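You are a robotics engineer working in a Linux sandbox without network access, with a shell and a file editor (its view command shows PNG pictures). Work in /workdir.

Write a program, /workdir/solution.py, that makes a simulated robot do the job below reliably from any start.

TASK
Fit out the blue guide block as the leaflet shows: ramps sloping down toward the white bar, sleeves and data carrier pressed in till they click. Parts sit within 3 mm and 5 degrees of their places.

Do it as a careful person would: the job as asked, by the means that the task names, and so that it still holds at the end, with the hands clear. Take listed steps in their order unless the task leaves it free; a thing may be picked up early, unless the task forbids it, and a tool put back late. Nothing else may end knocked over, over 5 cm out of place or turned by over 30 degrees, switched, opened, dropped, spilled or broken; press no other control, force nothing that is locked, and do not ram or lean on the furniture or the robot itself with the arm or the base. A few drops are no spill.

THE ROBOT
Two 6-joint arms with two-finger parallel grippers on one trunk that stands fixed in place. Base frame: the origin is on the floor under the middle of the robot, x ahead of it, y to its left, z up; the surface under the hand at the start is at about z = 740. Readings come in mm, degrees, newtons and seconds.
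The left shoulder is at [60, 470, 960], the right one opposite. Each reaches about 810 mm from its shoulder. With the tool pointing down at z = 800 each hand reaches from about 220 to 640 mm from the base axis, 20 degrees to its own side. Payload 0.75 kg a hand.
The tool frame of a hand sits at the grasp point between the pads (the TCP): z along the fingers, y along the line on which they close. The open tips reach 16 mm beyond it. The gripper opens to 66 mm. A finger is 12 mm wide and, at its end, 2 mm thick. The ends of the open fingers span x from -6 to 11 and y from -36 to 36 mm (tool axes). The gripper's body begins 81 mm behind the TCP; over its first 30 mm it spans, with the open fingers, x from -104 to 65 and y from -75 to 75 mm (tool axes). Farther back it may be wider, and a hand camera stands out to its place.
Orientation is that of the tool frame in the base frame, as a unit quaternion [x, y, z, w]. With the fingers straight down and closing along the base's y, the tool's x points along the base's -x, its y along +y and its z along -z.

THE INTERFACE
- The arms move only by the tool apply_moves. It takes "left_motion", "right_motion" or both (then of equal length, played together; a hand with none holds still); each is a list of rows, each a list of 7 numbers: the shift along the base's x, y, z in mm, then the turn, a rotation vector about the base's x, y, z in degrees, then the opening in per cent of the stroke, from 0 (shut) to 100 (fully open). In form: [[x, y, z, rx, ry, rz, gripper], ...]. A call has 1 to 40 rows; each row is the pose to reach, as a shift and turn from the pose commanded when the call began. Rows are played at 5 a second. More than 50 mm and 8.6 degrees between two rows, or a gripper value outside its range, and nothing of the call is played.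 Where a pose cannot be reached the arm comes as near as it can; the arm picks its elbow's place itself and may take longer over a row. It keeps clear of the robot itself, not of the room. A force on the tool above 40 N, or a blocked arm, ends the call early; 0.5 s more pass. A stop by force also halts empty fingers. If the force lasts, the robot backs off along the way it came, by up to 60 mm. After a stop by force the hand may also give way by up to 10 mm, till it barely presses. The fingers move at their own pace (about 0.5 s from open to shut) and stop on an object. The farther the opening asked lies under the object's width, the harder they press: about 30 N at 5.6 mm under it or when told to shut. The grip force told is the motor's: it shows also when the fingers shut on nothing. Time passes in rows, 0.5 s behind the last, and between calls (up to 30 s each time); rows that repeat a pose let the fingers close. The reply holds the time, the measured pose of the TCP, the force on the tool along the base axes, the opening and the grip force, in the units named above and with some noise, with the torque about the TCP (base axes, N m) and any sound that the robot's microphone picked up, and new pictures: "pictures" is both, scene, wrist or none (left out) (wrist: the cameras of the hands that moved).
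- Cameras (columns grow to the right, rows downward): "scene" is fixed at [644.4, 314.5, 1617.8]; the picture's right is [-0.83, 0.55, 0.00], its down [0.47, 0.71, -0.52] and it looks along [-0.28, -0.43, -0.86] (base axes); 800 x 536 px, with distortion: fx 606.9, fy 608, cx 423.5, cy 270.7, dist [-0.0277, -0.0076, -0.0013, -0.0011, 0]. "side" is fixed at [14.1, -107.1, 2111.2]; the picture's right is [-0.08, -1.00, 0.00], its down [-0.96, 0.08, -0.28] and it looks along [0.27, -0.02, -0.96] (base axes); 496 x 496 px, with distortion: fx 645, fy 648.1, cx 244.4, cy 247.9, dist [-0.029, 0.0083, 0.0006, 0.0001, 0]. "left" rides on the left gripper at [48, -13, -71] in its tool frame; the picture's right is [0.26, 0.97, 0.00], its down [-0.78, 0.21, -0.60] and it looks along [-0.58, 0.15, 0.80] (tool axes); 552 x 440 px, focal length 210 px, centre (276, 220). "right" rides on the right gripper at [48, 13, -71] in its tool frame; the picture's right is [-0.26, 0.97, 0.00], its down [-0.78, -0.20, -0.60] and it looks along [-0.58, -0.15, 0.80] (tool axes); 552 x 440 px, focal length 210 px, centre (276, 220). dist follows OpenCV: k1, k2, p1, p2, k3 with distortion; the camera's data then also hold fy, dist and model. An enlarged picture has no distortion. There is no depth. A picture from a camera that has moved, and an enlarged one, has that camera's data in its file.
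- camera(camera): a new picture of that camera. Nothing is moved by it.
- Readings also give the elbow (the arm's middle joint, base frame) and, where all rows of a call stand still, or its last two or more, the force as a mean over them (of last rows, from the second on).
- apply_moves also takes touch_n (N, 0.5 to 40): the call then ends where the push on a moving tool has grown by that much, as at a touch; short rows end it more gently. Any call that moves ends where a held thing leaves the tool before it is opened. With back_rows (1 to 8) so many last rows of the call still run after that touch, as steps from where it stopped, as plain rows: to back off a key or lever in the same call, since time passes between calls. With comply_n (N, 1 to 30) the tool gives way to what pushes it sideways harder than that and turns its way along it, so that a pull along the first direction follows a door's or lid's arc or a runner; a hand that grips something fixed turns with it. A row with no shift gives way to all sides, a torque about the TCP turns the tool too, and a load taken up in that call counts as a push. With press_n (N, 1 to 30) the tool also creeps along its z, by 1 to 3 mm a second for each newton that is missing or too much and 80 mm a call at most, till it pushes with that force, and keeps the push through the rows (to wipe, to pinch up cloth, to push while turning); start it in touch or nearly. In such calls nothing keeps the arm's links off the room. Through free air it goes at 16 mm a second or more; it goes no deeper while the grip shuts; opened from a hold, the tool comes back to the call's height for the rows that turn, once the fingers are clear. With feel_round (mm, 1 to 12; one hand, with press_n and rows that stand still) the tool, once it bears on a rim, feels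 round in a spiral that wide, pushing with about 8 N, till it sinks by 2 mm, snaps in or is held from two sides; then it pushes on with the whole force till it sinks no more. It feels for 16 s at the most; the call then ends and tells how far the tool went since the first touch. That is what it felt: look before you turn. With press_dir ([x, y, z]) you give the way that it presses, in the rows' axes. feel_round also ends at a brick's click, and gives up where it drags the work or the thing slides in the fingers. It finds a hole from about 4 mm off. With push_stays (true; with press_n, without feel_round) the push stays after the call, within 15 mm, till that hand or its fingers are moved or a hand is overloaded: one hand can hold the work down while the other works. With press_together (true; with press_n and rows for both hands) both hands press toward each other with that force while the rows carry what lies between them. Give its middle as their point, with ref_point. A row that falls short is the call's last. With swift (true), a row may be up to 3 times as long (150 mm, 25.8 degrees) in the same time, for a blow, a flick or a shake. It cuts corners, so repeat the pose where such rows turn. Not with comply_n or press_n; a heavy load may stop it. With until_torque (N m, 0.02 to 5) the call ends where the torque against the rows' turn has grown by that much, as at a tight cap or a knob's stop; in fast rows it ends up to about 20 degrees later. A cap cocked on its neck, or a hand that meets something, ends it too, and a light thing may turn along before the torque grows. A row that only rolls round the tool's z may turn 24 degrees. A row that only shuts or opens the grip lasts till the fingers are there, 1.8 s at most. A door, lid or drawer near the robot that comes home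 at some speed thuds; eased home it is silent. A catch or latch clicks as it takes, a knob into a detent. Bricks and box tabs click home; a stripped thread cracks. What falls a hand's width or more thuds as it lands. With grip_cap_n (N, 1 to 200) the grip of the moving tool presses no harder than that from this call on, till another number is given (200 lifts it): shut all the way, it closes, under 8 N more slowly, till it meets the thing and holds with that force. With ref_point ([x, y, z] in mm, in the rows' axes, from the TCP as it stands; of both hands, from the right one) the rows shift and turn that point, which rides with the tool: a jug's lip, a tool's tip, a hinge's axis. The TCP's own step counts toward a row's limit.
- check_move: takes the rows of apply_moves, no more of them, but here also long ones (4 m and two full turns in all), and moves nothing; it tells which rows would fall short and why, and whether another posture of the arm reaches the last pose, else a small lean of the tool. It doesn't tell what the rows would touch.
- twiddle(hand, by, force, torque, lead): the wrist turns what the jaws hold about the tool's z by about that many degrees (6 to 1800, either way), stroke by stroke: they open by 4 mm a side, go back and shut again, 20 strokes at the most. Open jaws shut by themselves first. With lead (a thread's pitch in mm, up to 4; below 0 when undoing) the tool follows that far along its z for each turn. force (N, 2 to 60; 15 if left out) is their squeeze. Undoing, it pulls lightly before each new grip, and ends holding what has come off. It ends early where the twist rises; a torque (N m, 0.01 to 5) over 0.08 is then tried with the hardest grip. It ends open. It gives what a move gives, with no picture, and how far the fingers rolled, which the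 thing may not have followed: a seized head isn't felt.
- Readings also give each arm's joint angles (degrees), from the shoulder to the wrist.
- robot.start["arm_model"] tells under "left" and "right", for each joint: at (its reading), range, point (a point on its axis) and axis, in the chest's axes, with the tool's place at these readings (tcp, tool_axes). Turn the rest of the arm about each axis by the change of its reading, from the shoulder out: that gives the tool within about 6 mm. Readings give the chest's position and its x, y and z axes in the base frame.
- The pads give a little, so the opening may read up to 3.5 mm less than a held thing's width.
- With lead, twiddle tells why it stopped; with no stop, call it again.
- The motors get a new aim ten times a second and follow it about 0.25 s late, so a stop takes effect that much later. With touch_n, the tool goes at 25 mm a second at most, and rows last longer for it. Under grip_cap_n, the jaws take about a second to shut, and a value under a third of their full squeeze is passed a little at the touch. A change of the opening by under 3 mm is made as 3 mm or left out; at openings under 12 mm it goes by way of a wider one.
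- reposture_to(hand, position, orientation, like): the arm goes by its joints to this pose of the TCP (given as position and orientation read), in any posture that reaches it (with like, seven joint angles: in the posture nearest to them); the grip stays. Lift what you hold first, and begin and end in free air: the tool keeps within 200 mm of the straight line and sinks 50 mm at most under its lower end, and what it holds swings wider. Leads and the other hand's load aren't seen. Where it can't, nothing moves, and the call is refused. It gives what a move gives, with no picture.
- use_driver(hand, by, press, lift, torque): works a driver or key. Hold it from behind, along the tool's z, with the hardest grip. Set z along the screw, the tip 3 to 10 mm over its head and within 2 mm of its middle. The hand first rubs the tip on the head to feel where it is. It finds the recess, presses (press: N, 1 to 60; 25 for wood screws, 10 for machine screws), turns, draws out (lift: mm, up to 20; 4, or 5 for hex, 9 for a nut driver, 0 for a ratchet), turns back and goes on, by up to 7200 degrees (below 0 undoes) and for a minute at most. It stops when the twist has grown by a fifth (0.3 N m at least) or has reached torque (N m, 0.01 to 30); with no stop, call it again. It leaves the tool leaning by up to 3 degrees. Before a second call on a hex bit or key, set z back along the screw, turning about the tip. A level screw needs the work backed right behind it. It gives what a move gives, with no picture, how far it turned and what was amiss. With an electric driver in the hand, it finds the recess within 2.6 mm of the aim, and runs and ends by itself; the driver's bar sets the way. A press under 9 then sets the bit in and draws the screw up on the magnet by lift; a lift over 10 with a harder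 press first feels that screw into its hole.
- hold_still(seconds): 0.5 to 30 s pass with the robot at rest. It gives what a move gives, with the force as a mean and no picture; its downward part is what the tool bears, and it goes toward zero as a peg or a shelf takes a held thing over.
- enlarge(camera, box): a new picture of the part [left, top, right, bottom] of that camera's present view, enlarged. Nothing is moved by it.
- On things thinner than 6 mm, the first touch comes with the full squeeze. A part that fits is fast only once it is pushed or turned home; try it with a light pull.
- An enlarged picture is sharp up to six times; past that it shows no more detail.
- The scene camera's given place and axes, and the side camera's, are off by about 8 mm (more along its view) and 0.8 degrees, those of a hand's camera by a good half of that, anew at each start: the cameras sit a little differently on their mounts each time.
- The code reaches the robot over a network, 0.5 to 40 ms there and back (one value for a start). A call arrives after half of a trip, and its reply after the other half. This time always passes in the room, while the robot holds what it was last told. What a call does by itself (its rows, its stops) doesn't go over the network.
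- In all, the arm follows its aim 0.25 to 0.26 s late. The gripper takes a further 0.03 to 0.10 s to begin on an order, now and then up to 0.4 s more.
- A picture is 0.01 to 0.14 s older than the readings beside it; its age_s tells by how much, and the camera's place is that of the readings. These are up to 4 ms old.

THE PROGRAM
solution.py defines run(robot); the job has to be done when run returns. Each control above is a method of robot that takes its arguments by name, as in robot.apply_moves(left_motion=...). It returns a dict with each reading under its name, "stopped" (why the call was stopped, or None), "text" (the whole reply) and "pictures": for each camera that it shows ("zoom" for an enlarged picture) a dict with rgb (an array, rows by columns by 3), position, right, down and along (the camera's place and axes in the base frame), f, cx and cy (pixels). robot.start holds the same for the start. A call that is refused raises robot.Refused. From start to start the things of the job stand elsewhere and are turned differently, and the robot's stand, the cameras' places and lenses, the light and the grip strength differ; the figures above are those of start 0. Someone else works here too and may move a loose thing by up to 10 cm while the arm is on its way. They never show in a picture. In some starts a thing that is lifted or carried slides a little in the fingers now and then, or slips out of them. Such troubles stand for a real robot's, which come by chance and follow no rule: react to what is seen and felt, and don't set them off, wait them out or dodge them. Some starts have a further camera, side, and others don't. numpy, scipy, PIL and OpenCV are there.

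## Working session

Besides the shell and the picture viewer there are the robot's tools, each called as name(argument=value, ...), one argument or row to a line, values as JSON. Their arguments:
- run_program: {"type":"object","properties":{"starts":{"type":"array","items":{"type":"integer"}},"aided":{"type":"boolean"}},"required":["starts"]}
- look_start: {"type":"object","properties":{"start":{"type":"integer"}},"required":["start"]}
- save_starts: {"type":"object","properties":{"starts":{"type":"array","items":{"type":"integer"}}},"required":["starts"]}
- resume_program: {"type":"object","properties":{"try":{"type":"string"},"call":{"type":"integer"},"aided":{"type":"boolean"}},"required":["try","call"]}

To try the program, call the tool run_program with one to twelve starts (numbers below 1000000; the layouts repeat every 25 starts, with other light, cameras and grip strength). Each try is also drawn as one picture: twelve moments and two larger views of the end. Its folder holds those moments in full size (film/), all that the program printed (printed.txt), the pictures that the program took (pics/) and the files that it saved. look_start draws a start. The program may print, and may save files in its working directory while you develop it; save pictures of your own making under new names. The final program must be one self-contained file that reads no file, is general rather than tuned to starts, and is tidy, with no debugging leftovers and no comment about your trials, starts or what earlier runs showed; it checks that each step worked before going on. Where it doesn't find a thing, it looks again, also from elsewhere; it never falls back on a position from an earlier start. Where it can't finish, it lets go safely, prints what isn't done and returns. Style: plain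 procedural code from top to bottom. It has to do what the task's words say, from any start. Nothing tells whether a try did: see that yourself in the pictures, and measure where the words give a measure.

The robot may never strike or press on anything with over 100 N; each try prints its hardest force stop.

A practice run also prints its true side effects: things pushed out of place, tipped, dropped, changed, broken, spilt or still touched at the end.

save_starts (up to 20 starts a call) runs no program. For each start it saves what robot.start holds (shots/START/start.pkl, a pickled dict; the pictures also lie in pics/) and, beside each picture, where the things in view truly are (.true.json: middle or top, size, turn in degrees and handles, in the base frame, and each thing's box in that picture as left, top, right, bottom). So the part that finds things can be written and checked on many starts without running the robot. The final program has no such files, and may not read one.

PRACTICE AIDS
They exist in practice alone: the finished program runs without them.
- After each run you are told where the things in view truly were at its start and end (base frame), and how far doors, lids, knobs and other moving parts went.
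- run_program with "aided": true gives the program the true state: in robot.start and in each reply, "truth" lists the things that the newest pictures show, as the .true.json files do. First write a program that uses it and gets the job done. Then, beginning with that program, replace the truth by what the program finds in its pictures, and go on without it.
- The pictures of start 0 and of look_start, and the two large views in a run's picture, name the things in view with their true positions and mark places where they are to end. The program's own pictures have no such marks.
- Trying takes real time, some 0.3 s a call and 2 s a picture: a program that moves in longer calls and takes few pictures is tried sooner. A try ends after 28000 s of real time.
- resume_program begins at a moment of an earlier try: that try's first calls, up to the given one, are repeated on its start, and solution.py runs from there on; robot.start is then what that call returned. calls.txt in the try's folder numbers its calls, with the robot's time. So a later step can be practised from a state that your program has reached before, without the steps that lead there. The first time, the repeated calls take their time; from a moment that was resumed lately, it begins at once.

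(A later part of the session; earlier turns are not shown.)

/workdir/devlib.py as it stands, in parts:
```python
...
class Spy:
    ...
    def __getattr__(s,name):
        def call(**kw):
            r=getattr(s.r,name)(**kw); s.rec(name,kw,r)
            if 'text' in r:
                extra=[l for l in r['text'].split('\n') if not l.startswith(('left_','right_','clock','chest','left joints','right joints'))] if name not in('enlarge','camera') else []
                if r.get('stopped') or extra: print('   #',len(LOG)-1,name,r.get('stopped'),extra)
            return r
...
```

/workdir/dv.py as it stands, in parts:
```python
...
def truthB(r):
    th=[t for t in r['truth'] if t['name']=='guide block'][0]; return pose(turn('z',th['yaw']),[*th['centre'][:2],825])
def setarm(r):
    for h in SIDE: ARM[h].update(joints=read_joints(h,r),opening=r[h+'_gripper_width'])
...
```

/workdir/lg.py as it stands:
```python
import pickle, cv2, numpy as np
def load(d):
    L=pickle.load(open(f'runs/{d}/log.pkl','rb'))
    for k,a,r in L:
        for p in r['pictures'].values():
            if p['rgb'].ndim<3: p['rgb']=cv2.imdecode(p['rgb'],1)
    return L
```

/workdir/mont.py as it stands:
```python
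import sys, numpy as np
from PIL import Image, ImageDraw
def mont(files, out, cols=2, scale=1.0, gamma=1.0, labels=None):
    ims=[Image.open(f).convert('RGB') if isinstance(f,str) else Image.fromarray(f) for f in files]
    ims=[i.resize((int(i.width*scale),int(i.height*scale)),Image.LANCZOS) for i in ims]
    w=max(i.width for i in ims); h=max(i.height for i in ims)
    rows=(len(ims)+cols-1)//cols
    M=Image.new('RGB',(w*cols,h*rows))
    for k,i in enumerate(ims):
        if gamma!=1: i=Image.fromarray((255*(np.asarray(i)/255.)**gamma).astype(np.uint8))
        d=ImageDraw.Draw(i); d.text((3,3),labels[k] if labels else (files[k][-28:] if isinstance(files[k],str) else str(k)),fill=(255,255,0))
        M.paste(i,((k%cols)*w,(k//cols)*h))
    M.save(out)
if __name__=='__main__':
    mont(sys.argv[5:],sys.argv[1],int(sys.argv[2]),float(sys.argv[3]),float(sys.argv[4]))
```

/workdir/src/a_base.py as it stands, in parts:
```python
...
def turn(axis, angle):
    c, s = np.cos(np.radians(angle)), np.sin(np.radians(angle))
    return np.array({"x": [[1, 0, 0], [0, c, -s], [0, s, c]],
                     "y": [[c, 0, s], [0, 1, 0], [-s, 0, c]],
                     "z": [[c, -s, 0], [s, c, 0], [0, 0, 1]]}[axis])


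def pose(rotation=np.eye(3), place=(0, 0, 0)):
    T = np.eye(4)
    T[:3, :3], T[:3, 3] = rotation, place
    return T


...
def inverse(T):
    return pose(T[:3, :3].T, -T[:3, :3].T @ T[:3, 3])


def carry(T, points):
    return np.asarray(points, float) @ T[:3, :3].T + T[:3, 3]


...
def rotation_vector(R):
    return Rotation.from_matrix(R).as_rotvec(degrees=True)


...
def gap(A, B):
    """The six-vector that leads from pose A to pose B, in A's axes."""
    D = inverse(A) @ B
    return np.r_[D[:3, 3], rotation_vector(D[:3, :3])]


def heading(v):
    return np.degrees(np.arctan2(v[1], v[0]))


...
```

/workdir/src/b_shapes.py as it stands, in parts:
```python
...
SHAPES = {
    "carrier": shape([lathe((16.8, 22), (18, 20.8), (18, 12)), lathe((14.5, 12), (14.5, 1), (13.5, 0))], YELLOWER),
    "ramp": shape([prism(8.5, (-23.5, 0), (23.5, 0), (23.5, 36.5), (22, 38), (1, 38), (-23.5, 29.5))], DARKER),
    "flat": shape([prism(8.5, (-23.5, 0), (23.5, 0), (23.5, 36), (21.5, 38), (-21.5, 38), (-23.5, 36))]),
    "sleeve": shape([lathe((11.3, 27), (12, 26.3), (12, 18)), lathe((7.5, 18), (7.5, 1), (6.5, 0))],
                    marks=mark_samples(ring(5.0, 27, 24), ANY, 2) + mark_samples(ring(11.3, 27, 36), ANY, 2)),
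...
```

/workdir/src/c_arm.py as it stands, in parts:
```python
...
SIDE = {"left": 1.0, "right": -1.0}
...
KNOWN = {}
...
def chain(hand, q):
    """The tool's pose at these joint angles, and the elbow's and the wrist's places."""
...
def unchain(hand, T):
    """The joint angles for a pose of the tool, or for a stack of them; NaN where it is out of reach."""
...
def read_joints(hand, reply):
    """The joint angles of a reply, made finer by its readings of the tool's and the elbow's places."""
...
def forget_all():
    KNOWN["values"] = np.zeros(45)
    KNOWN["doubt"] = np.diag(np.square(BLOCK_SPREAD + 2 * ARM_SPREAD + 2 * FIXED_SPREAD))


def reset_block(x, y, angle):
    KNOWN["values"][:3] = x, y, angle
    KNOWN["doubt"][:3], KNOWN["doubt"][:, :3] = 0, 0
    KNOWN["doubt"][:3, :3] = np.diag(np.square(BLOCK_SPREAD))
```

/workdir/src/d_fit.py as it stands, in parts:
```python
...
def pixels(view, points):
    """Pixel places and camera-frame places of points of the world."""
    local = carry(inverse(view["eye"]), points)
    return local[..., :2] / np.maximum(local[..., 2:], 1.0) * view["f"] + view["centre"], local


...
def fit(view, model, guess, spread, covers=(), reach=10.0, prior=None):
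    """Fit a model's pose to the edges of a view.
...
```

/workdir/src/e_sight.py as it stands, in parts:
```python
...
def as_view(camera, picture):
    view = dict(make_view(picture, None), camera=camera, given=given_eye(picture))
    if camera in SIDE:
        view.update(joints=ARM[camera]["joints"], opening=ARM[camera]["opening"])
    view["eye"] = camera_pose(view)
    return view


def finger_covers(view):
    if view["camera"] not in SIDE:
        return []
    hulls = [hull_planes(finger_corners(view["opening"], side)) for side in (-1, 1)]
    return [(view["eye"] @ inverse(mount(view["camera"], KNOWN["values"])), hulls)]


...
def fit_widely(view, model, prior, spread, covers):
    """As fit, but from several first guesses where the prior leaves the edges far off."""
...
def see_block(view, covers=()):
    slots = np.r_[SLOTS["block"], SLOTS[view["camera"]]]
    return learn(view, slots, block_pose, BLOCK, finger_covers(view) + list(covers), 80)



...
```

```bash
cd /workdir; sed -i "s/'chest','left joints'/'chest','head','left joints'/" devlib.py; grep -v "head pan" runs/011_start4/printed.txt | sed 's/np.float64//g; s/array//g' | cut -c1-150 | head -230
```

```text
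dict_keys(['leaflet'])
cal left (529, (0.91))
cal left (459, (0.94))
cal left (497, (0.84))
cal left (346, (0.92))
cal left (528, (0.96))
cal left (456, (0.94))
cal right (565, (0.84))
cal right (516, (0.96))
skip
cal right (270, (0.95))
skip
cal right (396, (0.82))
STEP carrier (0, 0) 79
   take right 1.81 [ 539.53 -126.33  740.  ] tilt 8 cam 0.13 36.0 [  38.02   57.07   54.39   -7.41   61.05 -150.75] 0.2
     measure carrier [ 0.95  1.64  1.38  0.07  0.04 -0.  ] 0.88 42
     line_up 0 [  5.91   2.92 -21.68] 1.28
     line_up 1 [ 0.93 -0.3   0.48] 0.09
     sink [  0.93  -0.3  -15.98] [1.49 0.92 2.26] [-13.3  -9.6   2.9]
     width 34.4
   put 0 [ 0.  0. -8.]
     measure carrier [-0.36 -0.2   0.5  -0.11  0.63  0.  ] 0.8 40
     block (([0.26, 0.12, 0.09]), ([-0.21,  0.11,  0.08,  0.07,  0.11,  0.01]), (0.93), 287)
     line_up 0 [  0.31  -1.55 -14.73] 2.18
     line_up 1 [-1.6   2.1   1.26] 0.38
     line_up 2 [ 1.34 -1.55 -2.02] 0.13
     line_up 3 [0.59 1.33 0.86] 0.31
     line_up 4 [-1.18 -0.81 -1.69] 0.24
     sink [  0.51  -1.06 -12.07] [-0.19  0.42  0.21] [1.  2.3 5.9]
     block (([-0.31, -0.01,  0.03]), ([-0.26,  0.06,  0.14,  0.03,  0.09,  0.01]), (0.88), 346)
     measure carrier [ 0.08  0.23  0.86 -0.33  0.18  0.  ] 0.99 31
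   seat [ 0.08  0.23  0.86 -0.33  0.18  0.  ]
   TRUE [ 0. -0.  0.] [814.0, 836.0] 0 0.0 block [376.0, -104.0, 782.0] -82.0
   press right 0.18 0 [ 51.14  33.27  82.03  -3.53  63.77 -58.92]
     line_up 0 [-0.09  1.84 -9.5 ] 0.32
     line_up 1 [ 0.17  0.39 -0.2 ] 0.18
     sink [ 0.17  0.39 -5.2 ] [-0.5  -0.16 -0.05] [0.4 0.  5.2]
     push 10 [ 0.73 -0.28 -1.39] [-6.1 -8.6 23.4] [-0.5  -2.95 -0.43  0.96  0.58 -1.12] ['snap']
     block (([ 0.16,  0.14, -0.1 ]), ([-0.13,  0.04,  0.06, -0.  ,  0.07, -0.01]), (0.88), 321)
     measure carrier [-0.14  0.23  0.18 -0.28  0.01 -0.  ] 0.98 37
   clicked True seat [-0.14  0.23  0.18 -0.28  0.01 -0.  ]
   TRUE [ 0. -0. -1.] [813.0, 835.0] 0 0.0 block [376.0, -104.0, 782.0] -82.0
STEP ramp (-78, -32) 119
   take left 0.23 [438.53 154.67 740.  ] tilt 8 cam -0.13 17.0 [-37.5   40.39  85.33  -7.96  50.57  68.07] 0.6
     measure ramp [ 0.28  0.4   1.69 -0.15 -0.22  0.14] 0.79 73
     line_up 0 [ -0.89  -6.65 -28.66] 1.16
     line_up 1 [ 1.57 -0.12  0.84] 0.37
     line_up 2 [-0.12  0.8  -0.2 ] 0.37
     sink [ -0.12   0.8  -22.16] [ 0.81 -0.11  0.42] [ 0.9 -0.9  5.5]
     width 16.2
   put 0 [-78. -32. -14.]
     measure ramp [-1.19 -1.05  1.21 -0.06 -2.09  0.59] 0.54 43
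     block (([ 0.58,  0.35, -0.09]), ([ 0.1 ,  0.17,  0.96,  0.08, -0.07,  0.  ]), (0.96), 218)
     line_up 0 [ 1.74  1.   -9.29] 2.8
     line_up 1 [-0.54  0.63  0.23] 0.1
     line_up 2 [-0.83  0.66 -2.33] 0.31
     line_up 3 [ 1.08 -0.68  0.79] 0.11
     line_up 4 [-0.35 -0.42  0.96] 0.19
     sink [ -0.35  -0.42 -18.04] [ -0.98   0.73 -13.56] [ 2.4 -4.2 21.2]
     sink [ -0.98   0.73 -13.56] [ -2.41   3.42 -12.34] [ 2.3 -2.5 27.7]
SETBACK the ramp does not go in
STEP ramp (-78, 32) 143
   take left 1.41 [327.53 282.67 740.  ] tilt 8 cam 0.13 17.0 [-37.36  16.69 131.34   8.37  25.35 149.1 ] 0.5
     measure ramp [ 0.14  0.95 -1.2   0.81  0.06 -0.14] 0.79 60
     line_up 0 [  4.22   0.98 -27.61] 0.88
     line_up 1 [-0.06  0.1   0.13] 0.82
     sink [ -0.06   0.1  -21.82] [ 0.33 -0.29 -0.01] [ 0.6 -1.2  6.1]
     width 16.3
   put 0 [-78.  32. -14.]
     measure ramp [ 2.89 -1.16 -1.21 -0.59 -1.91 -1.48] 0.72 50
     block (([ 1.62,  1.39, -0.05]), ([ 0.5 ,  0.14,  0.09, -0.04, -0.09,  0.02]), (0.91), 104)
     line_up 0 [-5.17  1.93 -0.53] 2.25
     line_up 1 [0.61 0.66 3.14] 0.14
     line_up 2 [ 0.04 -0.12 -0.8 ] 0.17
     sink [  0.04  -0.12 -19.8 ] [ 0.58  2.39 -2.33] [ 5.2 -6.5  5. ]
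     sink [ 0.58  2.39 -2.33] [0.49 2.1  4.07] [ 10.1 -16.9   3.3]
     block (([0.88, 0.37, 0.14]), ([ 0.17,  0.01, -0.35, -0.02,  0.01,  0.03]), (0.92), 132)
     measure ramp [ 0.75  1.12 -2.75  2.56  3.96 -1.06] 0.85 39
   seat [ 0.75  1.12 -2.75  2.56  3.96 -1.06]
   TRUE [-78.42  31.22  -1.  ] [805.0, 843.0] 0 0.0 block [378.0, -107.0, 782.0] -82.0
STEP flat (78, -32) 169
   take left 3.19 [551.53 112.67 740.  ] tilt 15 cam -0.26 47.0 [-34.98  55.03  56.73  -3.45  53.43  17.31] 1.1
     measure flat [-0.75  2.67  2.44  1.27  0.17  0.1 ] 0.98 106
     line_up 0 [  9.78  -9.44 -17.18] 2.23
     line_up 1 [ 1.49 -1.01  0.7 ] 0.51
     line_up 2 [-1.14 -0.1  -1.33] 0.15
     sink [ -1.14  -0.1  -22.16] [-0.77 -0.36 -0.36] [ 1.9 -1.3  4.5]
     width 46.3
   put 3 [-132.  -32.    0.]
     measure flat [-0.08  0.26 -0.51  0.23  0.48  0.15] 0.85 103
     block (([ 0.71, -0.33, -0.03]), ([ 0.08, -0.12, -0.16, -0.  ,  0.03, -0.02]), (0.9), 456)
     line_up 0 [ -1.17   2.54 -17.07] 0.35
     line_up 1 [-1.16 -1.52  0.09] 0.59
     sink [-1.16 -1.52 -4.91] [-0.41 -0.16 -1.36] [ 1.4 -1.   7.6]
   take right 0.08 [323.69  20.18 824.9 ] tilt 0 cam 0.0 47.0 [ 62.7   47.47  53.35  -3.48  78.22 144.12] 0.9
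     measure flat [-0.13 -0.78  1.71  0.55  0.25 -0.22] 0.97 115
     line_up 0 [  0.79   1.41 -13.64] 1.54
     line_up 1 [-0.56 -0.63 -0.14] 0.26
     sink [ -0.56  -0.63 -21.14] [-0.14  0.46  0.55] [-3.1 -6.9  1.6]
     width 46.2
   put 0 [ 78. -32. -15.]
     measure flat [-0.07  0.11 -0.7   0.07 -0.05 -0.11] 0.87 99
     block (([-0.34,  0.1 ,  0.  ]), ([-0.01,  0.17,  0.42,  0.09, -0.01,  0.  ]), (0.95), 169)
     line_up 0 [  0.07   1.3  -15.94] 2.1
     line_up 1 [ 0.82 -0.67 -0.06] 0.55
     line_up 2 [ 0.37 -0.7  -0.64] 0.29
     line_up 3 [-0.83  0.59 -0.16] 0.46
     line_up 4 [ 0.57 -0.52  1.31] 0.53
     sink [  0.57  -0.52 -18.69] [ 0.16  0.67 -1.18] [0.9 0.8 6.1]
     block (([-0.37,  0.34,  0.05]), ([-0.02,  0.15,  0.69,  0.06, -0.02,  0.01]), (0.97), 205)
     measure flat [ 0.35 -0.07 -1.23  1.09  0.24 -0.02] 0.99 77
   seat [ 0.35 -0.07 -1.23  1.09  0.24 -0.02]
   TRUE [ 78.28 -32.21  -1.  ] [805.0, 843.0] 0 0.0 block [378.0, -107.0, 782.0] -82.0
STEP flat (78, 32) 214
   take left 2.25 [544.53 205.67 740.  ] tilt 8 cam -0.13 47.0 [-29.72  48.53  68.68   4.12  55.85 -23.13] 1.0
     measure flat [ 1.08  2.44  2.57  0.86  0.11 -0.17] 0.98 103
     line_up 0 [  6.76  -0.89 -15.31] 0.67
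     line_up 1 [ 1.86 -0.6   1.35] 0.61
     line_up 2 [-0.58  0.44  0.54] 0.54
     sink [ -0.58   0.44 -20.41] [-0.05  0.43 -1.98] [ 3.  -2.1  4.7]
     sink [-0.05  0.43 -1.98] [ 0.45 -0.19  1.87] [-1.  -0.2  4.3]
     width 46.2
   put 3 [-132.  -32.    0.]
     measure flat [ 0.09  0.19 -0.32  0.3  -0.02  0.14] 0.91 107
     block (([ 0.42,  0.07, -0.05]), ([ 0.03, -0.05, -0.03, -0.02,  0.02, -0.01]), (0.88), 384)
     line_up 0 [ -0.97   0.06 -17.1 ] 1.25
     line_up 1 [ 0.17 -0.34 -0.6 ] 0.29
     sink [ 0.17 -0.34 -5.6 ] [-0.67  0.68 -1.6 ] [ 2.2 -2.4  8. ]
     sink [-0.67  0.68 -1.6 ] [-0.99  1.56 -1.66] [ 6.  -9.  11.3]
   take right 0.08 [324.19  20.59 825.04] tilt 0 cam 0.0 47.0 [ 62.72  47.67  53.11  -3.54  78.3  144.2 ] 0.9
     measure flat [-0.34  1.56  1.57  0.43  0.04 -0.51] 0.96 113
     line_up 0 [  0.57   0.11 -12.57] 1.38
     line_up 1 [-0.53  1.02 -0.2 ] 0.52
     sink [ -0.53   1.02 -21.21] [-0.65  0.08 -1.01] [1.5 2.9 4.7]
     width 46.2
   put 0 [ 78.  32. -15.]
     measure flat [ 0.03  0.21 -0.61  0.29  0.19 -0.12] 0.85 94
     block None
SETBACK the block is not where it was
STEP sleeve (-160, -68) 252
   take right 1.66 [ 530.53 -260.33  740.  ] tilt 0 cam -0.0 24.0 [25.15 46.69 73.73 -3.57 58.67 26.75] 0.3
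     measure sleeve [ 1.69 -0.28  2.21  0.08 -0.07 -0.  ] 0.76 97
     line_up 0 [  3.59  -1.42 -13.15] 0.52
     line_up 1 [-0.67  1.49 -1.04] 0.28
     line_up 2 [0.39 0.18 0.86] 0.42
     sink [  0.39   0.18 -15.64] [0.17 0.42 0.15] [-1.8 -1.   4.1]
     width 22.8
   put 0 [-160.   -68.   -12.5]
     measure sleeve [-0.15  0.11  0.09 -0.13 -0.03  0.  ] 0.9 110
     block (([ 0.18, -0.18,  0.11]), ([-0.11,  0.04, -0.7 ,  0.02,  0.06,  0.  ]), (0.94), 111)
     line_up 0 [  0.05   1.42 -16.01] 2.05
     line_up 1 [ 0.04  0.31 -0.23] 0.21
     sink [  0.04   0.31 -17.73] [-0.7  -0.21  0.04] [0.3 3.4 4.4]
     block (([ 0.24, -0.09, -0.  ]), ([-0.01,  0.03, -0.43,  0.02,  0.02, -0.  ]), (0.99), 99)
     measure sleeve [-0.15 -0.11  1.35 -0.41 -0.12 -0.  ] 0.75 71
   seat [-0.15 -0.11  1.35 -0.41 -0.12 -0.  ]
   TRUE [-159.22  -69.52   -3.  ] [808.0, 835.0] 0 -75.0 block [378.0, -107.0, 782.0] -82.0
   press right 0.19 0 [  67.87   49.53   52.54   -3.54   77.02 -118.93]
     line_up 0 [ 0.83  0.44 -9.69] 0.59
     line_up 1 [-0.6  -0.97 -1.06] 0.62
     line_up 2 [0.53 1.24 0.34] 0.43
     line_up 3 [-0.28 -0.29  1.11] 0.59
     sink [-0.28 -0.29 -3.89] [-0.78 -0.89 -1.1 ] [1.1 3.7 6.3]
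     push 10 [ 0.54 -0.22 -1.4 ] [ 2.   4.4 27.7] [-0.23 -2.3  -2.31  0.4   2.24 -0.45] ['snap']
     block (([-0.06, -0.19,  0.04]), ([-0.07, -0.02, -0.32,  0.  ,  0.02,  0.  ]), (0.99), 125)
     measure sleeve [-0.06  0.21  0.48 -0.67  0.23 -0.  ] 0.72 69
   clicked True seat [-0.06  0.21  0.48 -0.67  0.23 -0.  ]
   TRUE [-159.22  -69.52   -4.  ] [807.0, 834.0] 0 -75.0 block [378.0, -107.0, 782.0] -82.0
STEP sleeve (-160, 68) 292
   take right 2.28 [ 320.53 -361.33  740.  ] tilt 23 cam -0.38 24.0 [   9.09   19.9   132.19   29.39   39.94 -136.72] 0.2
     measure sleeve [-0.2  -3.31  0.83 -0.25 -0.06  0.  ] 0.85 124
     line_up 0 [ -0.76  15.64 -20.43] 0.64
     line_up 1 [-0.45  0.75  0.71] 0.85
     sink [ -0.45   0.75 -15.41] [-0.17 -0.07  0.08] [ 2.5 -0.8  6.3]
     width 22.9
   put 0 [-160.    68.   -12.5]
     measure sleeve [-0.44 -0.5  -0.41 -0.14  0.37  0.  ] 0.77 104
     block (([-0.66,  1.08, -0.12]), ([-0.13,  0.15, -0.29,  0.01,  0.01, -0.  ]), (0.94), 100)
     line_up 0 [ 6.98 -3.44 -6.07] 1.78
     line_up 1 [-0.07 -0.66  0.43] 0.27
     line_up 2 [1.08 0.55 0.88] 0.41
     line_up 3 [ 0.22 -0.57 -0.06] 0.38
     sink [  0.22  -0.57 -17.56] [ -2.79  -3.62 -13.1 ] [ 6.6 11.3 14.3]
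     sink [ -2.79  -3.62 -13.1 ] [-1.93 -2.1  -5.  ] [ 7.2 12.8 15.5]
     block (([-0.18, -0.17, -0.01]), ([-0.07, -0.07,  0.03, -0.01,  0.02, -0.  ]), (0.97), 94)
     measure sleeve [ 0.52 -0.43  1.36  0.43  0.62 -0.  ] 0.85 99
   seat [ 0.52 -0.43  1.36  0.43  0.62 -0.  ]
   TRUE [-160.24   66.95   -3.  ] [808.0, 835.0] 0 106.0 block [378.0, -107.0, 782.0] -82.0
   press left 0.61 0 [-48.6   46.24  58.26   0.34  75.33   3.56]
     line_up 0 [ 0.73 -0.37 -7.41] 0.54
     line_up 1 [-0.89  1.28 -1.21] 0.79
     line_up 2 [ 0.43 -0.24 -0.1 ] 0.76
     sink [ 0.43 -0.24 -5.1 ] [-0.08  0.46 -0.81] [-0.4  0.5  7.9]
     push 10 [ 0.18  0.09 -1.1 ] [ 5.1 -3.9 30.1] [ 0.56 -4.38  0.71 -1.34 -0.22  0.64] ['snap']
     block (([ 0.91, -0.48,  0.01]), ([ 0.2 , -0.15, -0.  , -0.02, -0.02, -0.01]), (0.83), 84)
     measure sleeve [-0.18 -0.03  0.79  0.49 -0.22  0.  ] 0.82 79
   clicked True seat [-0.18 -0.03  0.79  0.49 -0.22  0.  ]
   TRUE [-160.24   66.95   -4.  ] [807.0, 834.0] 0 106.0 block [378.0, -107.0, 782.0] -82.0
STEP sleeve (160, -68) 332
   take right 0.78 [ 324.53 -407.33  740.  ] tilt 8 cam 0.13 24.0 [ 11.9   17.26 132.35   1.97  36.3   22.94] 0.2
     measure sleeve [-2.83  0.7   0.79 -0.02 -0.   -0.  ] 0.48 52
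     line_up 0 [-10.32   1.92 -24.84] 0.88
     line_up 1 [0.01 0.89 0.88] 1.17
     sink [  0.01   0.89 -15.58] [-0.61  1.1  -0.31] [ 1.  -1.3  6.2]
     width 22.8
   put 0 [160.  -68.  -12.5]
     measure sleeve [-0.11 -0.2   0.16 -0.4   0.23 -0.  ] 0.73 83
     block (([0.67, 1.35, 0.46]), ([ 0.01,  0.12,  0.14, -0.01,  0.03,  0.01]), (0.79), 103)
     line_up 0 [  3.99  -3.21 -14.74] 1.44
     line_up 1 [ 0.1   0.54 -0.26] 0.17
     line_up 2 [-0.92  0.47  0.22] 0.23
     line_up 3 [ 0.54 -0.29  0.45] 0.15
     sink [  0.54  -0.29 -17.05] [-1.   -2.05 -9.41] [-5.3 -3.8 24. ]
     sink [-1.   -2.05 -9.41] [ 0.36 -0.96  3.72] [-3.5  1.5 16. ]
     block (([-0.66, -0.22, -0.29]), ([-0.12, -0.17, -0.3 , -0.07, -0.  , -0.01]), (0.72), 128)
     measure sleeve [-0.34 -1.25  1.36  1.47  0.13  0.  ] 0.66 68
   seat [-0.34 -1.25  1.36  1.47  0.13  0.  ]
   TRUE [160.1  -67.94  -3.  ] [808.0, 835.0] 0 14.0 block [377.0, -107.0, 782.0] -82.0
   press right 0.1 0 [ 37.74   9.82 121.04  -3.54  48.24 -28.69]
     line_up 0 [  0.92  -0.38 -10.74] 0.27
     line_up 1 [-0.84  1.1  -0.54] 0.21
     line_up 2 [ 0.1  -0.46  1.27] 0.32
     sink [ 0.1  -0.46 -3.73] [-0.4  -0.65 -1.01] [0.4 1.1 5.1]
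     push 10 [ 0.09 -0.2  -0.82] [-2.5 -1.8 24.5] [-0.53 -2.76 -0.2   1.13  0.33 -1.47] []
     push 15 [ 0.27 -0.43 -1.84] [-5.1 -4.1 31.4] [-0.53 -3.57 -0.34  1.    0.18 -1.45] ['snap']
     block (([-0.19,  0.44,  0.12]), ([-0.14, -0.19, -0.43, -0.12,  0.04,  0.  ]), (0.86), 154)
     measure sleeve [ 0.08 -1.72  0.4   2.51  0.43  0.  ] 0.63 60
   clicked True seat [ 0.08 -1.72  0.4   2.51  0.43  0.  ]
   TRUE [160.1  -67.94  -4.  ] [807.0, 834.0] 0 14.0 block [377.0, -107.0, 782.0] -82.0
STEP sleeve (160, 68) 372
```

```bash
cd /workdir && cat > t24.py <<'E'
from dv import *
import sys
from scipy.spatial.transform import Rotation as Ro
def aims(run):
    L=load(run); A={h:chain(h,read_joints(h,L[0][2]))[0] for h in SIDE}; out=[]
    for i,(k,kw,r) in enumerate(L):
        if k=='apply_moves':
            h='left' if 'left_motion' in kw else 'right'; rows=np.array(kw[h+'_motion']); w=rows[-1]
            A[h]=pose(Ro.from_rotvec(w[3:6],degrees=True).as_matrix()@A[h][:3,:3],A[h][:3,3]+w[:3])
            q=read_joints(h,r); out.append((i,h,rows,A[h].copy(),q,r))
    return L,out
if __name__=='__main__':
  L,O=aims(sys.argv[1]); t=0
  for i,h,rows,A,q,r in O:
    T=chain(h,q)[0]; dt=r['clock']-t; t=r['clock']
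    if int(sys.argv[2])<=i<=int(sys.argv[3]): print(i,h[0],len(rows),f'{dt:.1f}',q-unchain(h,A),T[:3,3]-A[:3,3],rotation_vector(T[:3,:3]@A[:3,:3].T),np.array(r[h+'_ft_force']))
E
OMP_NUM_THREADS=1 python3 t24.py 011_start4 79 170
```

```text
79 r 11 3.0 [-0.69 -0.29  0.39  0.96  1.   -0.36] [-4.78 -3.26 -0.58] [ 0.51  1.36 -0.5 ] [-10.7  -3.8  -4. ]
80 r 16 3.7 [-0.14  1.39 -2.25  0.09  3.13  0.15] [-2.09 -3.44 -2.83] [-1.31  1.8  -0.68] [-20.8 -15.8  -2.2]
81 r 2 1.1 [-0.14  1.43 -2.19  0.1   2.63 -0.08] [-1.   -2.44 -3.34] [-1.09  1.5  -0.39] [6.9 5.  4.8]
82 r 9 2.4 [ 0.02  0.84 -2.08  0.08  2.9  -0.34] [-1.39 -1.22  1.49] [-1.1   1.27 -0.03] [3.4 2.1 4.1]
85 r 9 2.7 [ 0.1   0.68 -1.66  0.05  2.58 -0.16] [-2.23 -0.9   0.74] [-1.06  1.2  -0.06] [ 0.1 -0.3  4.9]
86 r 8 2.2 [ 0.14  0.65 -1.18  0.04  2.38 -0.18] [-3.82 -1.66 -1.54] [-1.22  1.4   0.01] [-13.3  -9.6   2.9]
87 r 2 1.1 [ 0.13  0.79 -1.29  0.02  2.68 -0.21] [-4.36 -2.43 -2.54] [-1.45  1.63  0.01] [-18.5 -13.3   3.5]
88 r 6 1.7 [ 0.15  4.53 -3.   -0.12  2.92 -0.09] [ -3.59  -1.61 -31.01] [-2.84  3.41 -0.09] [ 0.2  0.3 -6.9]
89 r 3 1.2 [ 0.15  3.97 -4.31 -0.14  3.65 -0.22] [ -1.72  -0.01 -18.3 ] [-2.15  2.53 -0.05] [-11.2  -9.   -6.5]
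90 r 14 3.4 [-0.31  2.22 -0.38  1.06  0.55 -0.94] [ -2.49  -1.81 -17.59] [-1.37  2.36  0.24] [13.2 17.2 -1.8]
91 r 9 2.4 [-0.2  -0.24 -0.12  0.99  0.51 -0.84] [-1.76  0.04  2.31] [0.35 0.91 0.22] [2.1 3.3 5.9]
94 r 9 2.6 [-0.48 -0.07 -0.15  0.93  0.61 -0.81] [-0.04 -2.02  0.98] [ 0.11  1.02 -0.13] [3.  4.6 3.8]
95 r 10 2.6 [-0.23 -0.28 -0.19  0.9   0.71 -0.81] [-1.46 -0.46  3.02] [0.21 0.9  0.12] [0.4 0.9 3.7]
96 r 9 2.3 [-0.28 -0.34  0.11  0.93  0.66 -0.78] [-1.98 -1.76  2.14] [0.08 1.03 0.04] [-1.3 -1.8  3.6]
97 r 10 2.5 [-0.35 -0.4  -0.15  0.97  0.73 -0.75] [-0.85 -1.06  3.86] [ 0.31  0.91 -0.09] [1.7 1.8 4.4]
98 r 9 2.4 [-0.22 -0.21 -0.31  0.96  0.72 -0.7 ] [-1.39  0.05  2.92] [0.28 0.9  0.  ] [1.7 2.3 4.3]
99 r 7 1.9 [-0.26 -0.29 -0.12  1.    0.56 -0.92] [-1.31 -0.32  2.68] [0.32 0.93 0.15] [1.  2.3 5.9]
100 r 2 1.1 [-0.05 -0.36  0.06  0.87  0.57 -0.59] [-2.86 -0.1   2.57] [0.19 0.85 0.09] [2.8 5.6 9.3]
101 r 4 1.4 [-0.25  2.37  0.25  0.97  0.21 -0.66] [ -3.87  -3.28 -21.9 ] [-1.77  2.53  0.1 ] [-0.5 -0.4 -7.7]
106 r 2 1.7 [-0.24  2.51 -0.79  0.79  1.2  -0.47] [ -2.57  -2.45 -17.64] [-1.85  2.4  -0.12] [11.9 15.9 -2.8]
107 r 2 1.1 [-0.28  2.38 -0.49  0.83  0.96 -0.58] [ -2.77  -3.03 -18.02] [-1.78  2.4  -0.05] [ 9.  11.4 -3.3]
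108 r 9 2.3 [-0.33 -0.24 -0.15  0.88  0.86 -0.97] [-1.11 -1.57  2.53] [0.07 0.94 0.22] [-2.8 -4.   3.7]
109 r 9 2.4 [-0.33 -0.48  0.25  0.89  0.49 -1.  ] [-1.46 -1.9   2.72] [0.23 0.81 0.27] [ 0.7 -0.5  4.1]
110 r 6 1.7 [-0.39 -0.43  0.14  1.    0.53 -1.11] [-1.01 -1.74  2.75] [0.3  0.87 0.26] [0.4 0.  5.2]
111 r 4 1.3 [-0.5  -2.95 -0.43  0.96  0.58 -1.12] [ 5.2   4.4  26.89] [ 2.66 -1.05  0.15] [-6.1 -8.6 23.4]
112 r 6 1.7 [-0.38  0.91 -0.36  0.87  1.13 -1.06] [-1.86 -3.34 -6.3 ] [-0.9   1.66  0.24] [2.7 1.4 2.7]
113 r 2 1.4 [-0.29  0.89 -0.35  1.01  0.97 -0.97] [-2.45 -2.12 -6.22] [-0.68  1.65  0.2 ] [1.3 1.6 1. ]
114 r 4 1.3 [-0.34  2.38  0.27  0.91  0.32 -0.6 ] [ -3.19  -3.91 -21.99] [-1.82  2.55 -0.03] [ 0.  -0.1 -7.6]
119 r 16 4.7 [-0.63  0.79 -0.65  0.71  0.23 -1.43] [ 2.59  0.1  -0.08] [0.62 0.54 0.71] [11.   2.2  3. ]
120 l 14 3.4 [ 0.62 -0.02 -1.04 -1.15  2.98  0.37] [-3.    3.69  5.42] [0.15 2.2  0.27] [-12.8   9.8  -0.5]
121 l 2 0.9 [ 0.58  0.03 -1.03 -1.14  2.78  0.38] [-2.68  3.1   4.98] [0.08 2.07 0.24] [-11.1   9.2   0. ]
122 l 9 2.3 [ 0.72 -0.52 -1.02 -1.29  2.66  0.82] [0.02 2.2  9.27] [-0.41  1.55  0.22] [ 2.4 -1.5  5.1]
125 l 9 2.8 [ 0.63 -0.44 -1.   -1.28  2.91  0.82] [-0.9   2.14  8.11] [-0.12  1.82  0.21] [ 0.  -1.3  4.7]
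126 l 9 2.3 [ 0.55 -0.41 -1.08 -1.24  2.86  0.89] [-0.81  1.36  8.31] [-0.16  1.71  0.04] [ 2.7 -2.1  4.9]
127 l 9 2.4 [ 0.53 -0.51 -0.81 -1.36  2.81  0.98] [-1.7   1.52  7.87] [-0.15  1.83  0.05] [ 0.9 -0.9  5.5]
128 l 2 1.1 [ 0.51 -0.51 -0.74 -1.35  2.6   1.1 ] [-1.51  1.36  7.58] [-0.21  1.7  -0.06] [ 2.7 -0.7  5.8]
129 l 6 1.7 [ 0.53  2.12 -0.92 -1.36  2.62  0.77] [ -4.88   3.49 -13.57] [ 1.22  3.77 -0.14] [-1.   1.1 -6.9]
130 l 6 1.8 [ 0.84 -0.66  0.86 -1.89  0.68  1.27] [-0.64  5.36  1.74] [-0.11  1.89 -0.26] [-11.5  20.4  -4.1]
131 l 9 2.3 [ 0.49 -0.5   0.01 -1.39  1.18  0.75] [-1.35  3.    4.53] [-0.03  1.43 -0.03] [-3.   4.6  3.1]
134 l 9 3.5 [ 0.46 -0.28 -0.35 -1.29  1.3   0.73] [-0.91  2.32  4.42] [-0.01  1.37 -0.07] [ 2.7 -5.3  3.4]
135 l 10 2.5 [ 0.55 -0.4  -0.56 -1.4   1.38  0.66] [-0.06  1.84  6.78] [-0.28  1.35  0.11] [ 1.3 -4.3  4.5]
136 l 10 2.5 [ 0.44 -0.44 -0.36 -1.29  1.44  0.66] [-1.16  2.36  5.97] [-0.03  1.36 -0.  ] [-0.8  1.9  3.5]
137 l 10 2.6 [ 0.54 -0.39 -0.26 -1.4   1.34  0.62] [-0.71  2.79  5.  ] [-0.05  1.49  0.15] [-1.2  2.9  3.1]
138 l 8 2.1 [ 0.56 -1.59 -0.6  -1.36  2.27  0.85] [ 0.01  2.4  18.63] [-0.55  1.13 -0.04] [ 2.4 -4.2 21.2]
139 l 7 1.9 [ 0.58 -2.67 -0.9  -1.29  2.41  0.67] [ 2.01 -0.32 31.11] [-1.6   0.48  0.17] [ 2.3 -2.5 27.7]
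140 l 2 1.2 [ 0.56 -0.94 -0.54 -1.21  1.66  0.88] [ 0.88  1.73 11.9 ] [-0.38  1.04 -0.05] [ 1.7 -0.8 11.2]
141 l 4 1.3 [ 0.55  2.27  0.22 -1.3   0.84  0.93] [ -2.32   6.47 -24.09] [ 2.31  2.67 -0.25] [-0.1  0.8 -6.7]
142 r 2 1.1 [-0.66 -0.36  0.13  0.6   0.05 -1.02] [-1.23 -0.79  0.68] [ 0.59 -0.05  0.3 ] [ 3.3  2.4 -1.3]
143 l 3 1.7 [ 0.52  2.67 -1.14 -1.34  1.61  0.88] [ -1.16   3.4  -20.98] [ 2.13  2.62 -0.38] [-3.  3. -7.]
144 l 16 3.8 [-0.72  1.49 -2.29  0.53  3.81 -0.93] [-0.96 -1.34  1.12] [2.28 1.89 0.27] [ 9.5 -7.9 -1.9]
145 l 2 0.9 [-0.6   1.4  -1.96  0.46  3.6  -0.72] [-1.73 -0.16  0.15] [2.26 1.97 0.19] [ 9.9 -8.5 -0.3]
146 l 10 2.5 [-0.29 -1.17 -1.51  0.19  4.16 -0.38] [ 0.22  0.41 10.79] [1.29 0.77 0.33] [ 1.2 -1.1  6.6]
149 l 9 2.7 [-0.32 -1.4  -1.26  0.02  4.09 -0.33] [ 0.11  0.25 10.72] [1.24 0.74 0.38] [ 2.1 -1.1  4.1]
150 l 9 2.3 [-0.43 -1.61 -1.01  0.    4.11 -0.19] [-0.36  0.44 10.78] [1.39 0.69 0.16] [ 0.6 -1.2  6.1]
151 l 2 1.2 [-0.43 -1.61 -1.   -0.    4.1  -0.19] [-0.46  0.45 10.71] [1.39 0.7  0.16] [-1.3  0.3  6.4]
152 l 6 1.7 [-0.37  1.5  -0.94  0.82  2.84 -0.97] [-3.51  3.71 -4.6 ] [2.62 2.15 0.43] [ 0.5  0.5 -7.9]
153 l 10 2.6 [ 0.65 -0.26 -0.91 -1.1   2.83  1.53] [-2.71  4.37  5.32] [ 0.55  1.81 -0.32] [-9.5  9.3 -2.9]
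154 l 16 3.7 [ 0.43 -1.2   1.34 -0.57 -0.32  0.75] [-1.43  4.65  3.57] [-0.43  0.21 -0.2 ] [-12.3  13.5  -3.9]
155 l 16 3.9 [-0.33  0.08 -0.62  1.49  1.67 -0.38] [-0.85  3.93  1.76] [ 1.76 -0.51 -0.04] [-5.7  8.   0.1]
156 l 9 2.4 [-0.34 -0.25 -0.94  1.46  1.92 -0.87] [-0.35  2.73  6.88] [ 1.37 -0.63  0.28] [ 1.5 -2.8  5.5]
159 l 10 3.5 [-0.4   0.11 -1.04  1.4   1.79 -0.94] [-0.84  2.17  3.87] [ 1.46 -0.55  0.34] [-2.9  5.3  2.4]
160 l 10 2.5 [-0.43  0.1  -1.18  1.48  1.96 -1.03] [-0.91  2.24  4.67] [ 1.53 -0.59  0.39] [ 4.1 -5.9  4.3]
161 l 8 2.1 [-0.6  -0.2  -1.02  1.48  1.65 -0.98] [-1.68  0.16  6.98] [ 1.14 -0.84  0.11] [ 5.2 -6.5  5. ]
162 l 5 1.6 [-0.77  0.2  -1.    1.54  1.04 -1.01] [-2.28 -1.83  2.91] [ 1.03 -0.98 -0.05] [ 10.1 -16.9   3.3]
163 l 2 0.9 [-0.59  0.24 -1.02  1.48  1.77 -1.  ] [-2.33  1.19  2.37] [ 1.61 -0.5   0.11] [-3.6  4.6  1.5]
164 l 4 1.4 [-0.59  2.16 -1.49  1.45  2.11 -0.52] [ -3.54   3.17 -14.96] [ 3.1   0.47 -0.13] [-6.8 11.1 -5.2]
169 l 5 3.3 [-0.55  1.7   0.68  1.62  0.1  -1.08] [ -3.34   3.73 -21.8 ] [2.88 0.49 0.43] [ 20.6 -24.2   0.5]
170 l 16 3.7 [ 0.32  2.1  -0.44 -1.38  1.14  0.48] [ -4.46   1.68 -19.94] [0.51 2.99 0.01] [ 16.  -11.4  -2.7]
```

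```bash
cd /workdir && OMP_NUM_THREADS=1 python3 t24.py 011_start4 0 40 | cut -c1-130; ls runs/011_start4/*.jpg | xargs -n1 basename | tr '\n' ' '; python3 mont.py my/a.png 3 1 1 runs/011_start4/dbg_*ramp.jpg runs/011_start4/dbg_38*sleeve.jpg
```

```text
1 l 11 2.8 [ 0.8   0.41 -1.55 -1.22  1.65  0.99] [ 0.79 -1.08  6.46] [-1.18  0.59 -0.11] [ 9.7 -1.2  4.8]
2 r 4 1.5 [-0.29  0.8  -0.53  0.34  0.33 -0.12] [ 1.95  0.17 -0.48] [ 0.28  0.63 -0.2 ] [9.9 1.7 5.1]
5 l 13 3.2 [ 0.67 -0.99  0.32 -1.6   1.22  1.17] [-1.74  5.78  4.96] [-0.08  1.2  -0.12] [-7.  11.6 -3. ]
7 l 11 4.0 [ 0.57  0.61 -1.84 -1.2   3.09  0.46] [-0.36  3.69  2.6 ] [1.07 1.86 0.2 ] [-9.7 17.4 -4.8]
9 l 3 1.4 [ 0.5   2.51 -1.95 -1.52  2.82  1.7 ] [ -0.7    1.36 -15.14] [ 2.43  2.54 -0.9 ] [ 11.1 -17.8   1.3]
10 l 16 3.7 [ 0.1   1.01  0.48 -0.11 -0.12  0.67] [ -0.87   3.09 -12.25] [ 1.33  0.43 -0.39] [  7.5 -13.9  -2.9]
12 l 12 3.0 [-0.42 -0.55  0.15  1.62  0.9  -0.74] [-0.76  3.45  3.78] [ 1.12 -0.98  0.05] [-10.1  18.   -3.6]
14 l 8 2.3 [-0.36  1.51  0.03  0.92  0.18 -1.5 ] [ -1.73   0.97 -15.03] [1.62 0.59 0.74] [ 10.3 -17.3  -1.1]
15 l 16 3.7 [ 0.61  1.26 -0.78 -5.75  1.89  5.59] [ -1.65   0.73 -10.02] [ 1.3   2.32 -0.68] [  8.  -13.   -3.2]
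17 l 5 1.7 [ 0.55 -1.1   1.39 -1.53 -0.1   1.17] [-1.93  4.65  2.63] [-0.45  1.12 -0.28] [-8.3 17.  -3. ]
19 l 15 3.7 [ 0.64  1.04 -1.86 -1.32  1.13  1.06] [ 4.54 -2.31  5.47] [-1.28  0.42 -0.31] [ 9.9 -1.5  3.2]
20 r 7 1.9 [-0.99 -0.78 -0.1   1.    0.37 -1.29] [ 1.51 -3.21  4.83] [ 0.66 -0.08 -0.09] [-0.1  0.2  5.5]
22 r 11 4.0 [-0.63 -0.2  -0.03  1.42  0.84 -1.14] [-1.77 -2.32  0.53] [ 0.22  1.2  -0.03] [-8.1 -8.9 -3.9]
24 r 14 3.5 [-0.11 -0.7   0.1   0.2   0.18 -0.59] [-0.59 -0.97  4.09] [ 0.3  -0.26  0.38] [-0.2 -0.8  4.2]
25 r 16 3.8 [ 0.6  -0.33 -0.56 -1.61  1.61  1.34] [-1.08 -1.59  4.21] [-1.25 -0.39 -0.1 ] [0.9 0.4 4.5]
27 r 5 1.6 [ 0.52 -0.38 -0.43 -1.45  0.98  1.9 ] [-0.14 -0.49  4.41] [-0.6  -0.55 -0.73] [-0.2  0.3  5.8]
28 r 16 3.8 [-0.17 -0.71  0.43  0.74 -0.13 -0.51] [-1.67 -0.79  2.58] [ 0.63  0.12 -0.01] [-4.  -2.7  2.8]
30 l 12 3.0 [ 0.54 -0.1  -0.38 -1.25  0.91  0.38] [-0.64  2.1   2.94] [-0.49  1.23  0.05] [-17.4  20.1  -6.5]
31 r 8 2.2 [-0.36 -0.46 -0.14  2.19  1.36 -2.52] [-1.74  1.02  4.33] [0.68 0.29 0.97] [1.3 0.2 4.8]
32 l 6 1.7 [ 0.3   0.25  0.92 -0.56 -0.47  0.49] [-0.14  1.57 -7.21] [ 0.16  0.87 -0.23] [ 13.  -14.2   4.2]
33 l 16 3.7 [-0.46  1.35 -3.17  1.55  2.97  0.17] [-0.03  1.31  3.52] [ 1.87 -0.42 -0.43] [-18.7  22.   -5.7]
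35 l 5 1.6 [-0.46  1.36  0.03  1.27  0.4  -0.61] [ -1.27   1.34 -13.25] [2.17 0.19 0.23] [ 17.4 -19.9   4.1]
37 l 5 1.6 [-0.42  1.29  0.99  0.96 -0.52 -0.71] [ -1.69   0.85 -17.71] [1.96 0.41 0.34] [ 19.6 -23.9   3.7]
39 l 5 1.7 [-0.13  1.06  1.45 -0.01 -0.98 -0.32] [ -1.98   0.38 -17.85] [1.16 1.01 0.19] [ 14.1 -17.6   0.6]
dbg_084_carrier.jpg dbg_092_carrier.jpg dbg_103_carrier.jpg dbg_116_carrier.jpg dbg_124_ramp.jpg dbg_132_ramp.jpg dbg_148_ramp.jpg dbg_157_ramp.jpg dbg_166_ramp.jpg dbg_174_flat.jpg dbg_183_flat.jpg dbg_194_flat.jpg dbg_201_flat.jpg dbg_211_flat.jpg dbg_219_flat.jpg dbg_229_flat.jpg dbg_241_flat.jpg dbg_248_flat.jpg dbg_256_sleeve.jpg dbg_266_sleeve.jpg dbg_273_sleeve.jpg dbg_289_sleeve.jpg dbg_296_sleeve.jpg dbg_303_sleeve.jpg dbg_313_sleeve.jpg dbg_329_sleeve.jpg dbg_337_sleeve.jpg dbg_344_sleeve.jpg dbg_354_sleeve.jpg dbg_369_sleeve.jpg dbg_377_sleeve.jpg dbg_385_sleeve.jpg 
```

View /workdir/my/a.png

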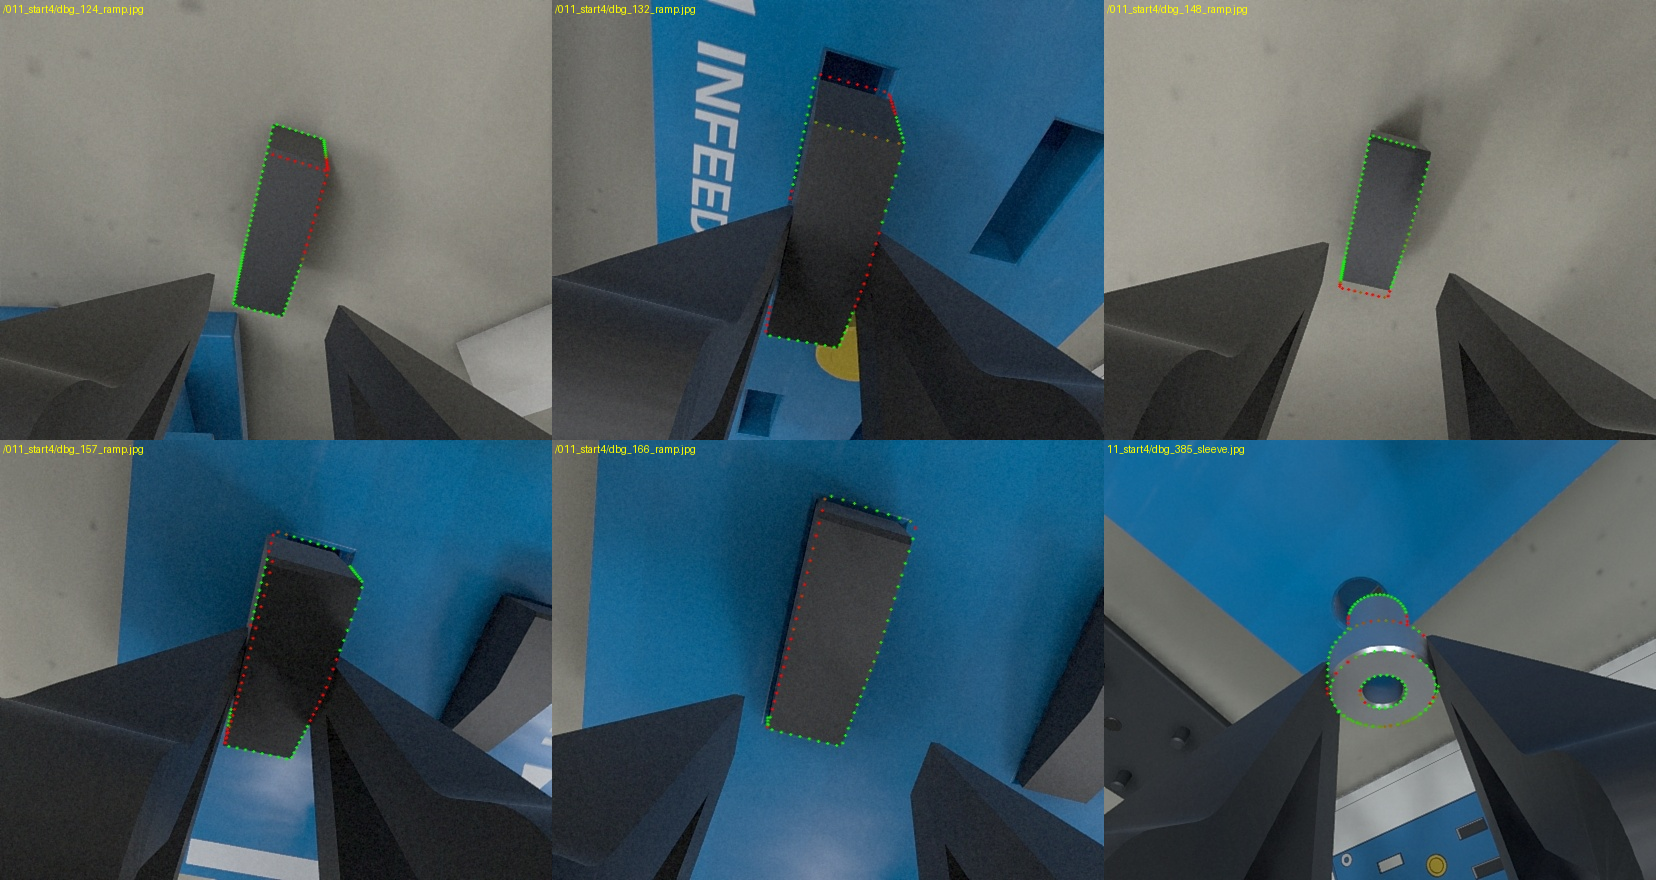

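```bash
cd /workdir && cat > t25.py <<'E'
from dv import *
L=load('006_start5'); B=truthB(L[0][2]); forget_all(); reset_block(B[0,3],B[1,3],heading(B[:,0])); KNOWN['doubt'][:3,:3]*=.01; ims=[]; V=[]
for i,(k,a,r) in enumerate(L):
    if k=='move' and a['h']=='left' and a['tag']=='hole':
        setarm(r); f=see_block(as_view('left',r['pictures']['left']))
    if k=='zoom' and L[i-1][1]['tag'] in('ramp shoe',):
        name=L[i-1][1]['tag']; t=max([t for t in L[0][2]['truth'] if t['name']==name],key=lambda t:t['centre'][1]); M=SHAPES[name[:4]]
        setarm(L[i-1][2]); v=as_view('left',r['pictures']['zoom']); P=pose(turn('z',t['yaw']),[*t['centre'][:2],740])
        f=fit_widely(v,M,P,[4,4,2,.5,.5,2],finger_covers(v)); f=fit(v,M,f['pose'],[4,4,2,.5,.5,2],finger_covers(v),3); print(name,gap(P,f['pose']),f['share'].round(2))
        # rectify onto the visible side face
        T=f['pose']; side=np.sign(carry(inverse(T),v['eye'][:3,3])[1]); print(carry(inverse(T),v['eye'][:3,3]))
        X,Z=np.meshgrid(np.arange(-30,30,.1),np.arange(46,-6,-.1)); uv=pixels(v,carry(T,np.stack([X,0*X+8.5*side,Z],-1)))[0].astype(np.float32)
        im=cv2.remap(v['rgb'],uv[...,0],uv[...,1],cv2.INTER_CUBIC); im=(255*np.clip(im/150.,0,1)**.6).astype(np.uint8)
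        for x in range(-20,21,10): im[::8,300+x*10]=(255,0,0)
        for z in (0,10,20,30,38): im[460-z*10,::8]=(255,0,0)
        for x in(65,535): im[::8,x]=(0,255,0)
        ims.append(im)
mont(ims,'my/a.png',2,1)
E
OMP_NUM_THREADS=1 python3 t25.py
```

```text
ramp shoe [-2.3   1.11  1.81 -0.23 -0.82  0.72] 0.68
[-30.93 -18.2  155.05]
ramp shoe [-2.04  2.65  1.83 -0.2  -0.73 -0.1 ] 0.82
[-29.36  23.14 154.31]
ramp shoe [-1.24  2.77 -0.73  0.25 -0.09 -2.24] 0.54
[  5.1   39.34 154.58]
ramp shoe [ 1.61  2.41  2.08 -0.12  0.5  -0.51] 0.71
[ 32.94  16.83 145.11]
ramp shoe [-2.13  2.3   1.47 -0.41 -0.65  0.13] 0.83
[-38.3   34.04 137.97]
ramp shoe [-0.94  2.36  1.24 -0.7  -0.94  0.24] 0.83
[-44.36  45.47 122.57]
```

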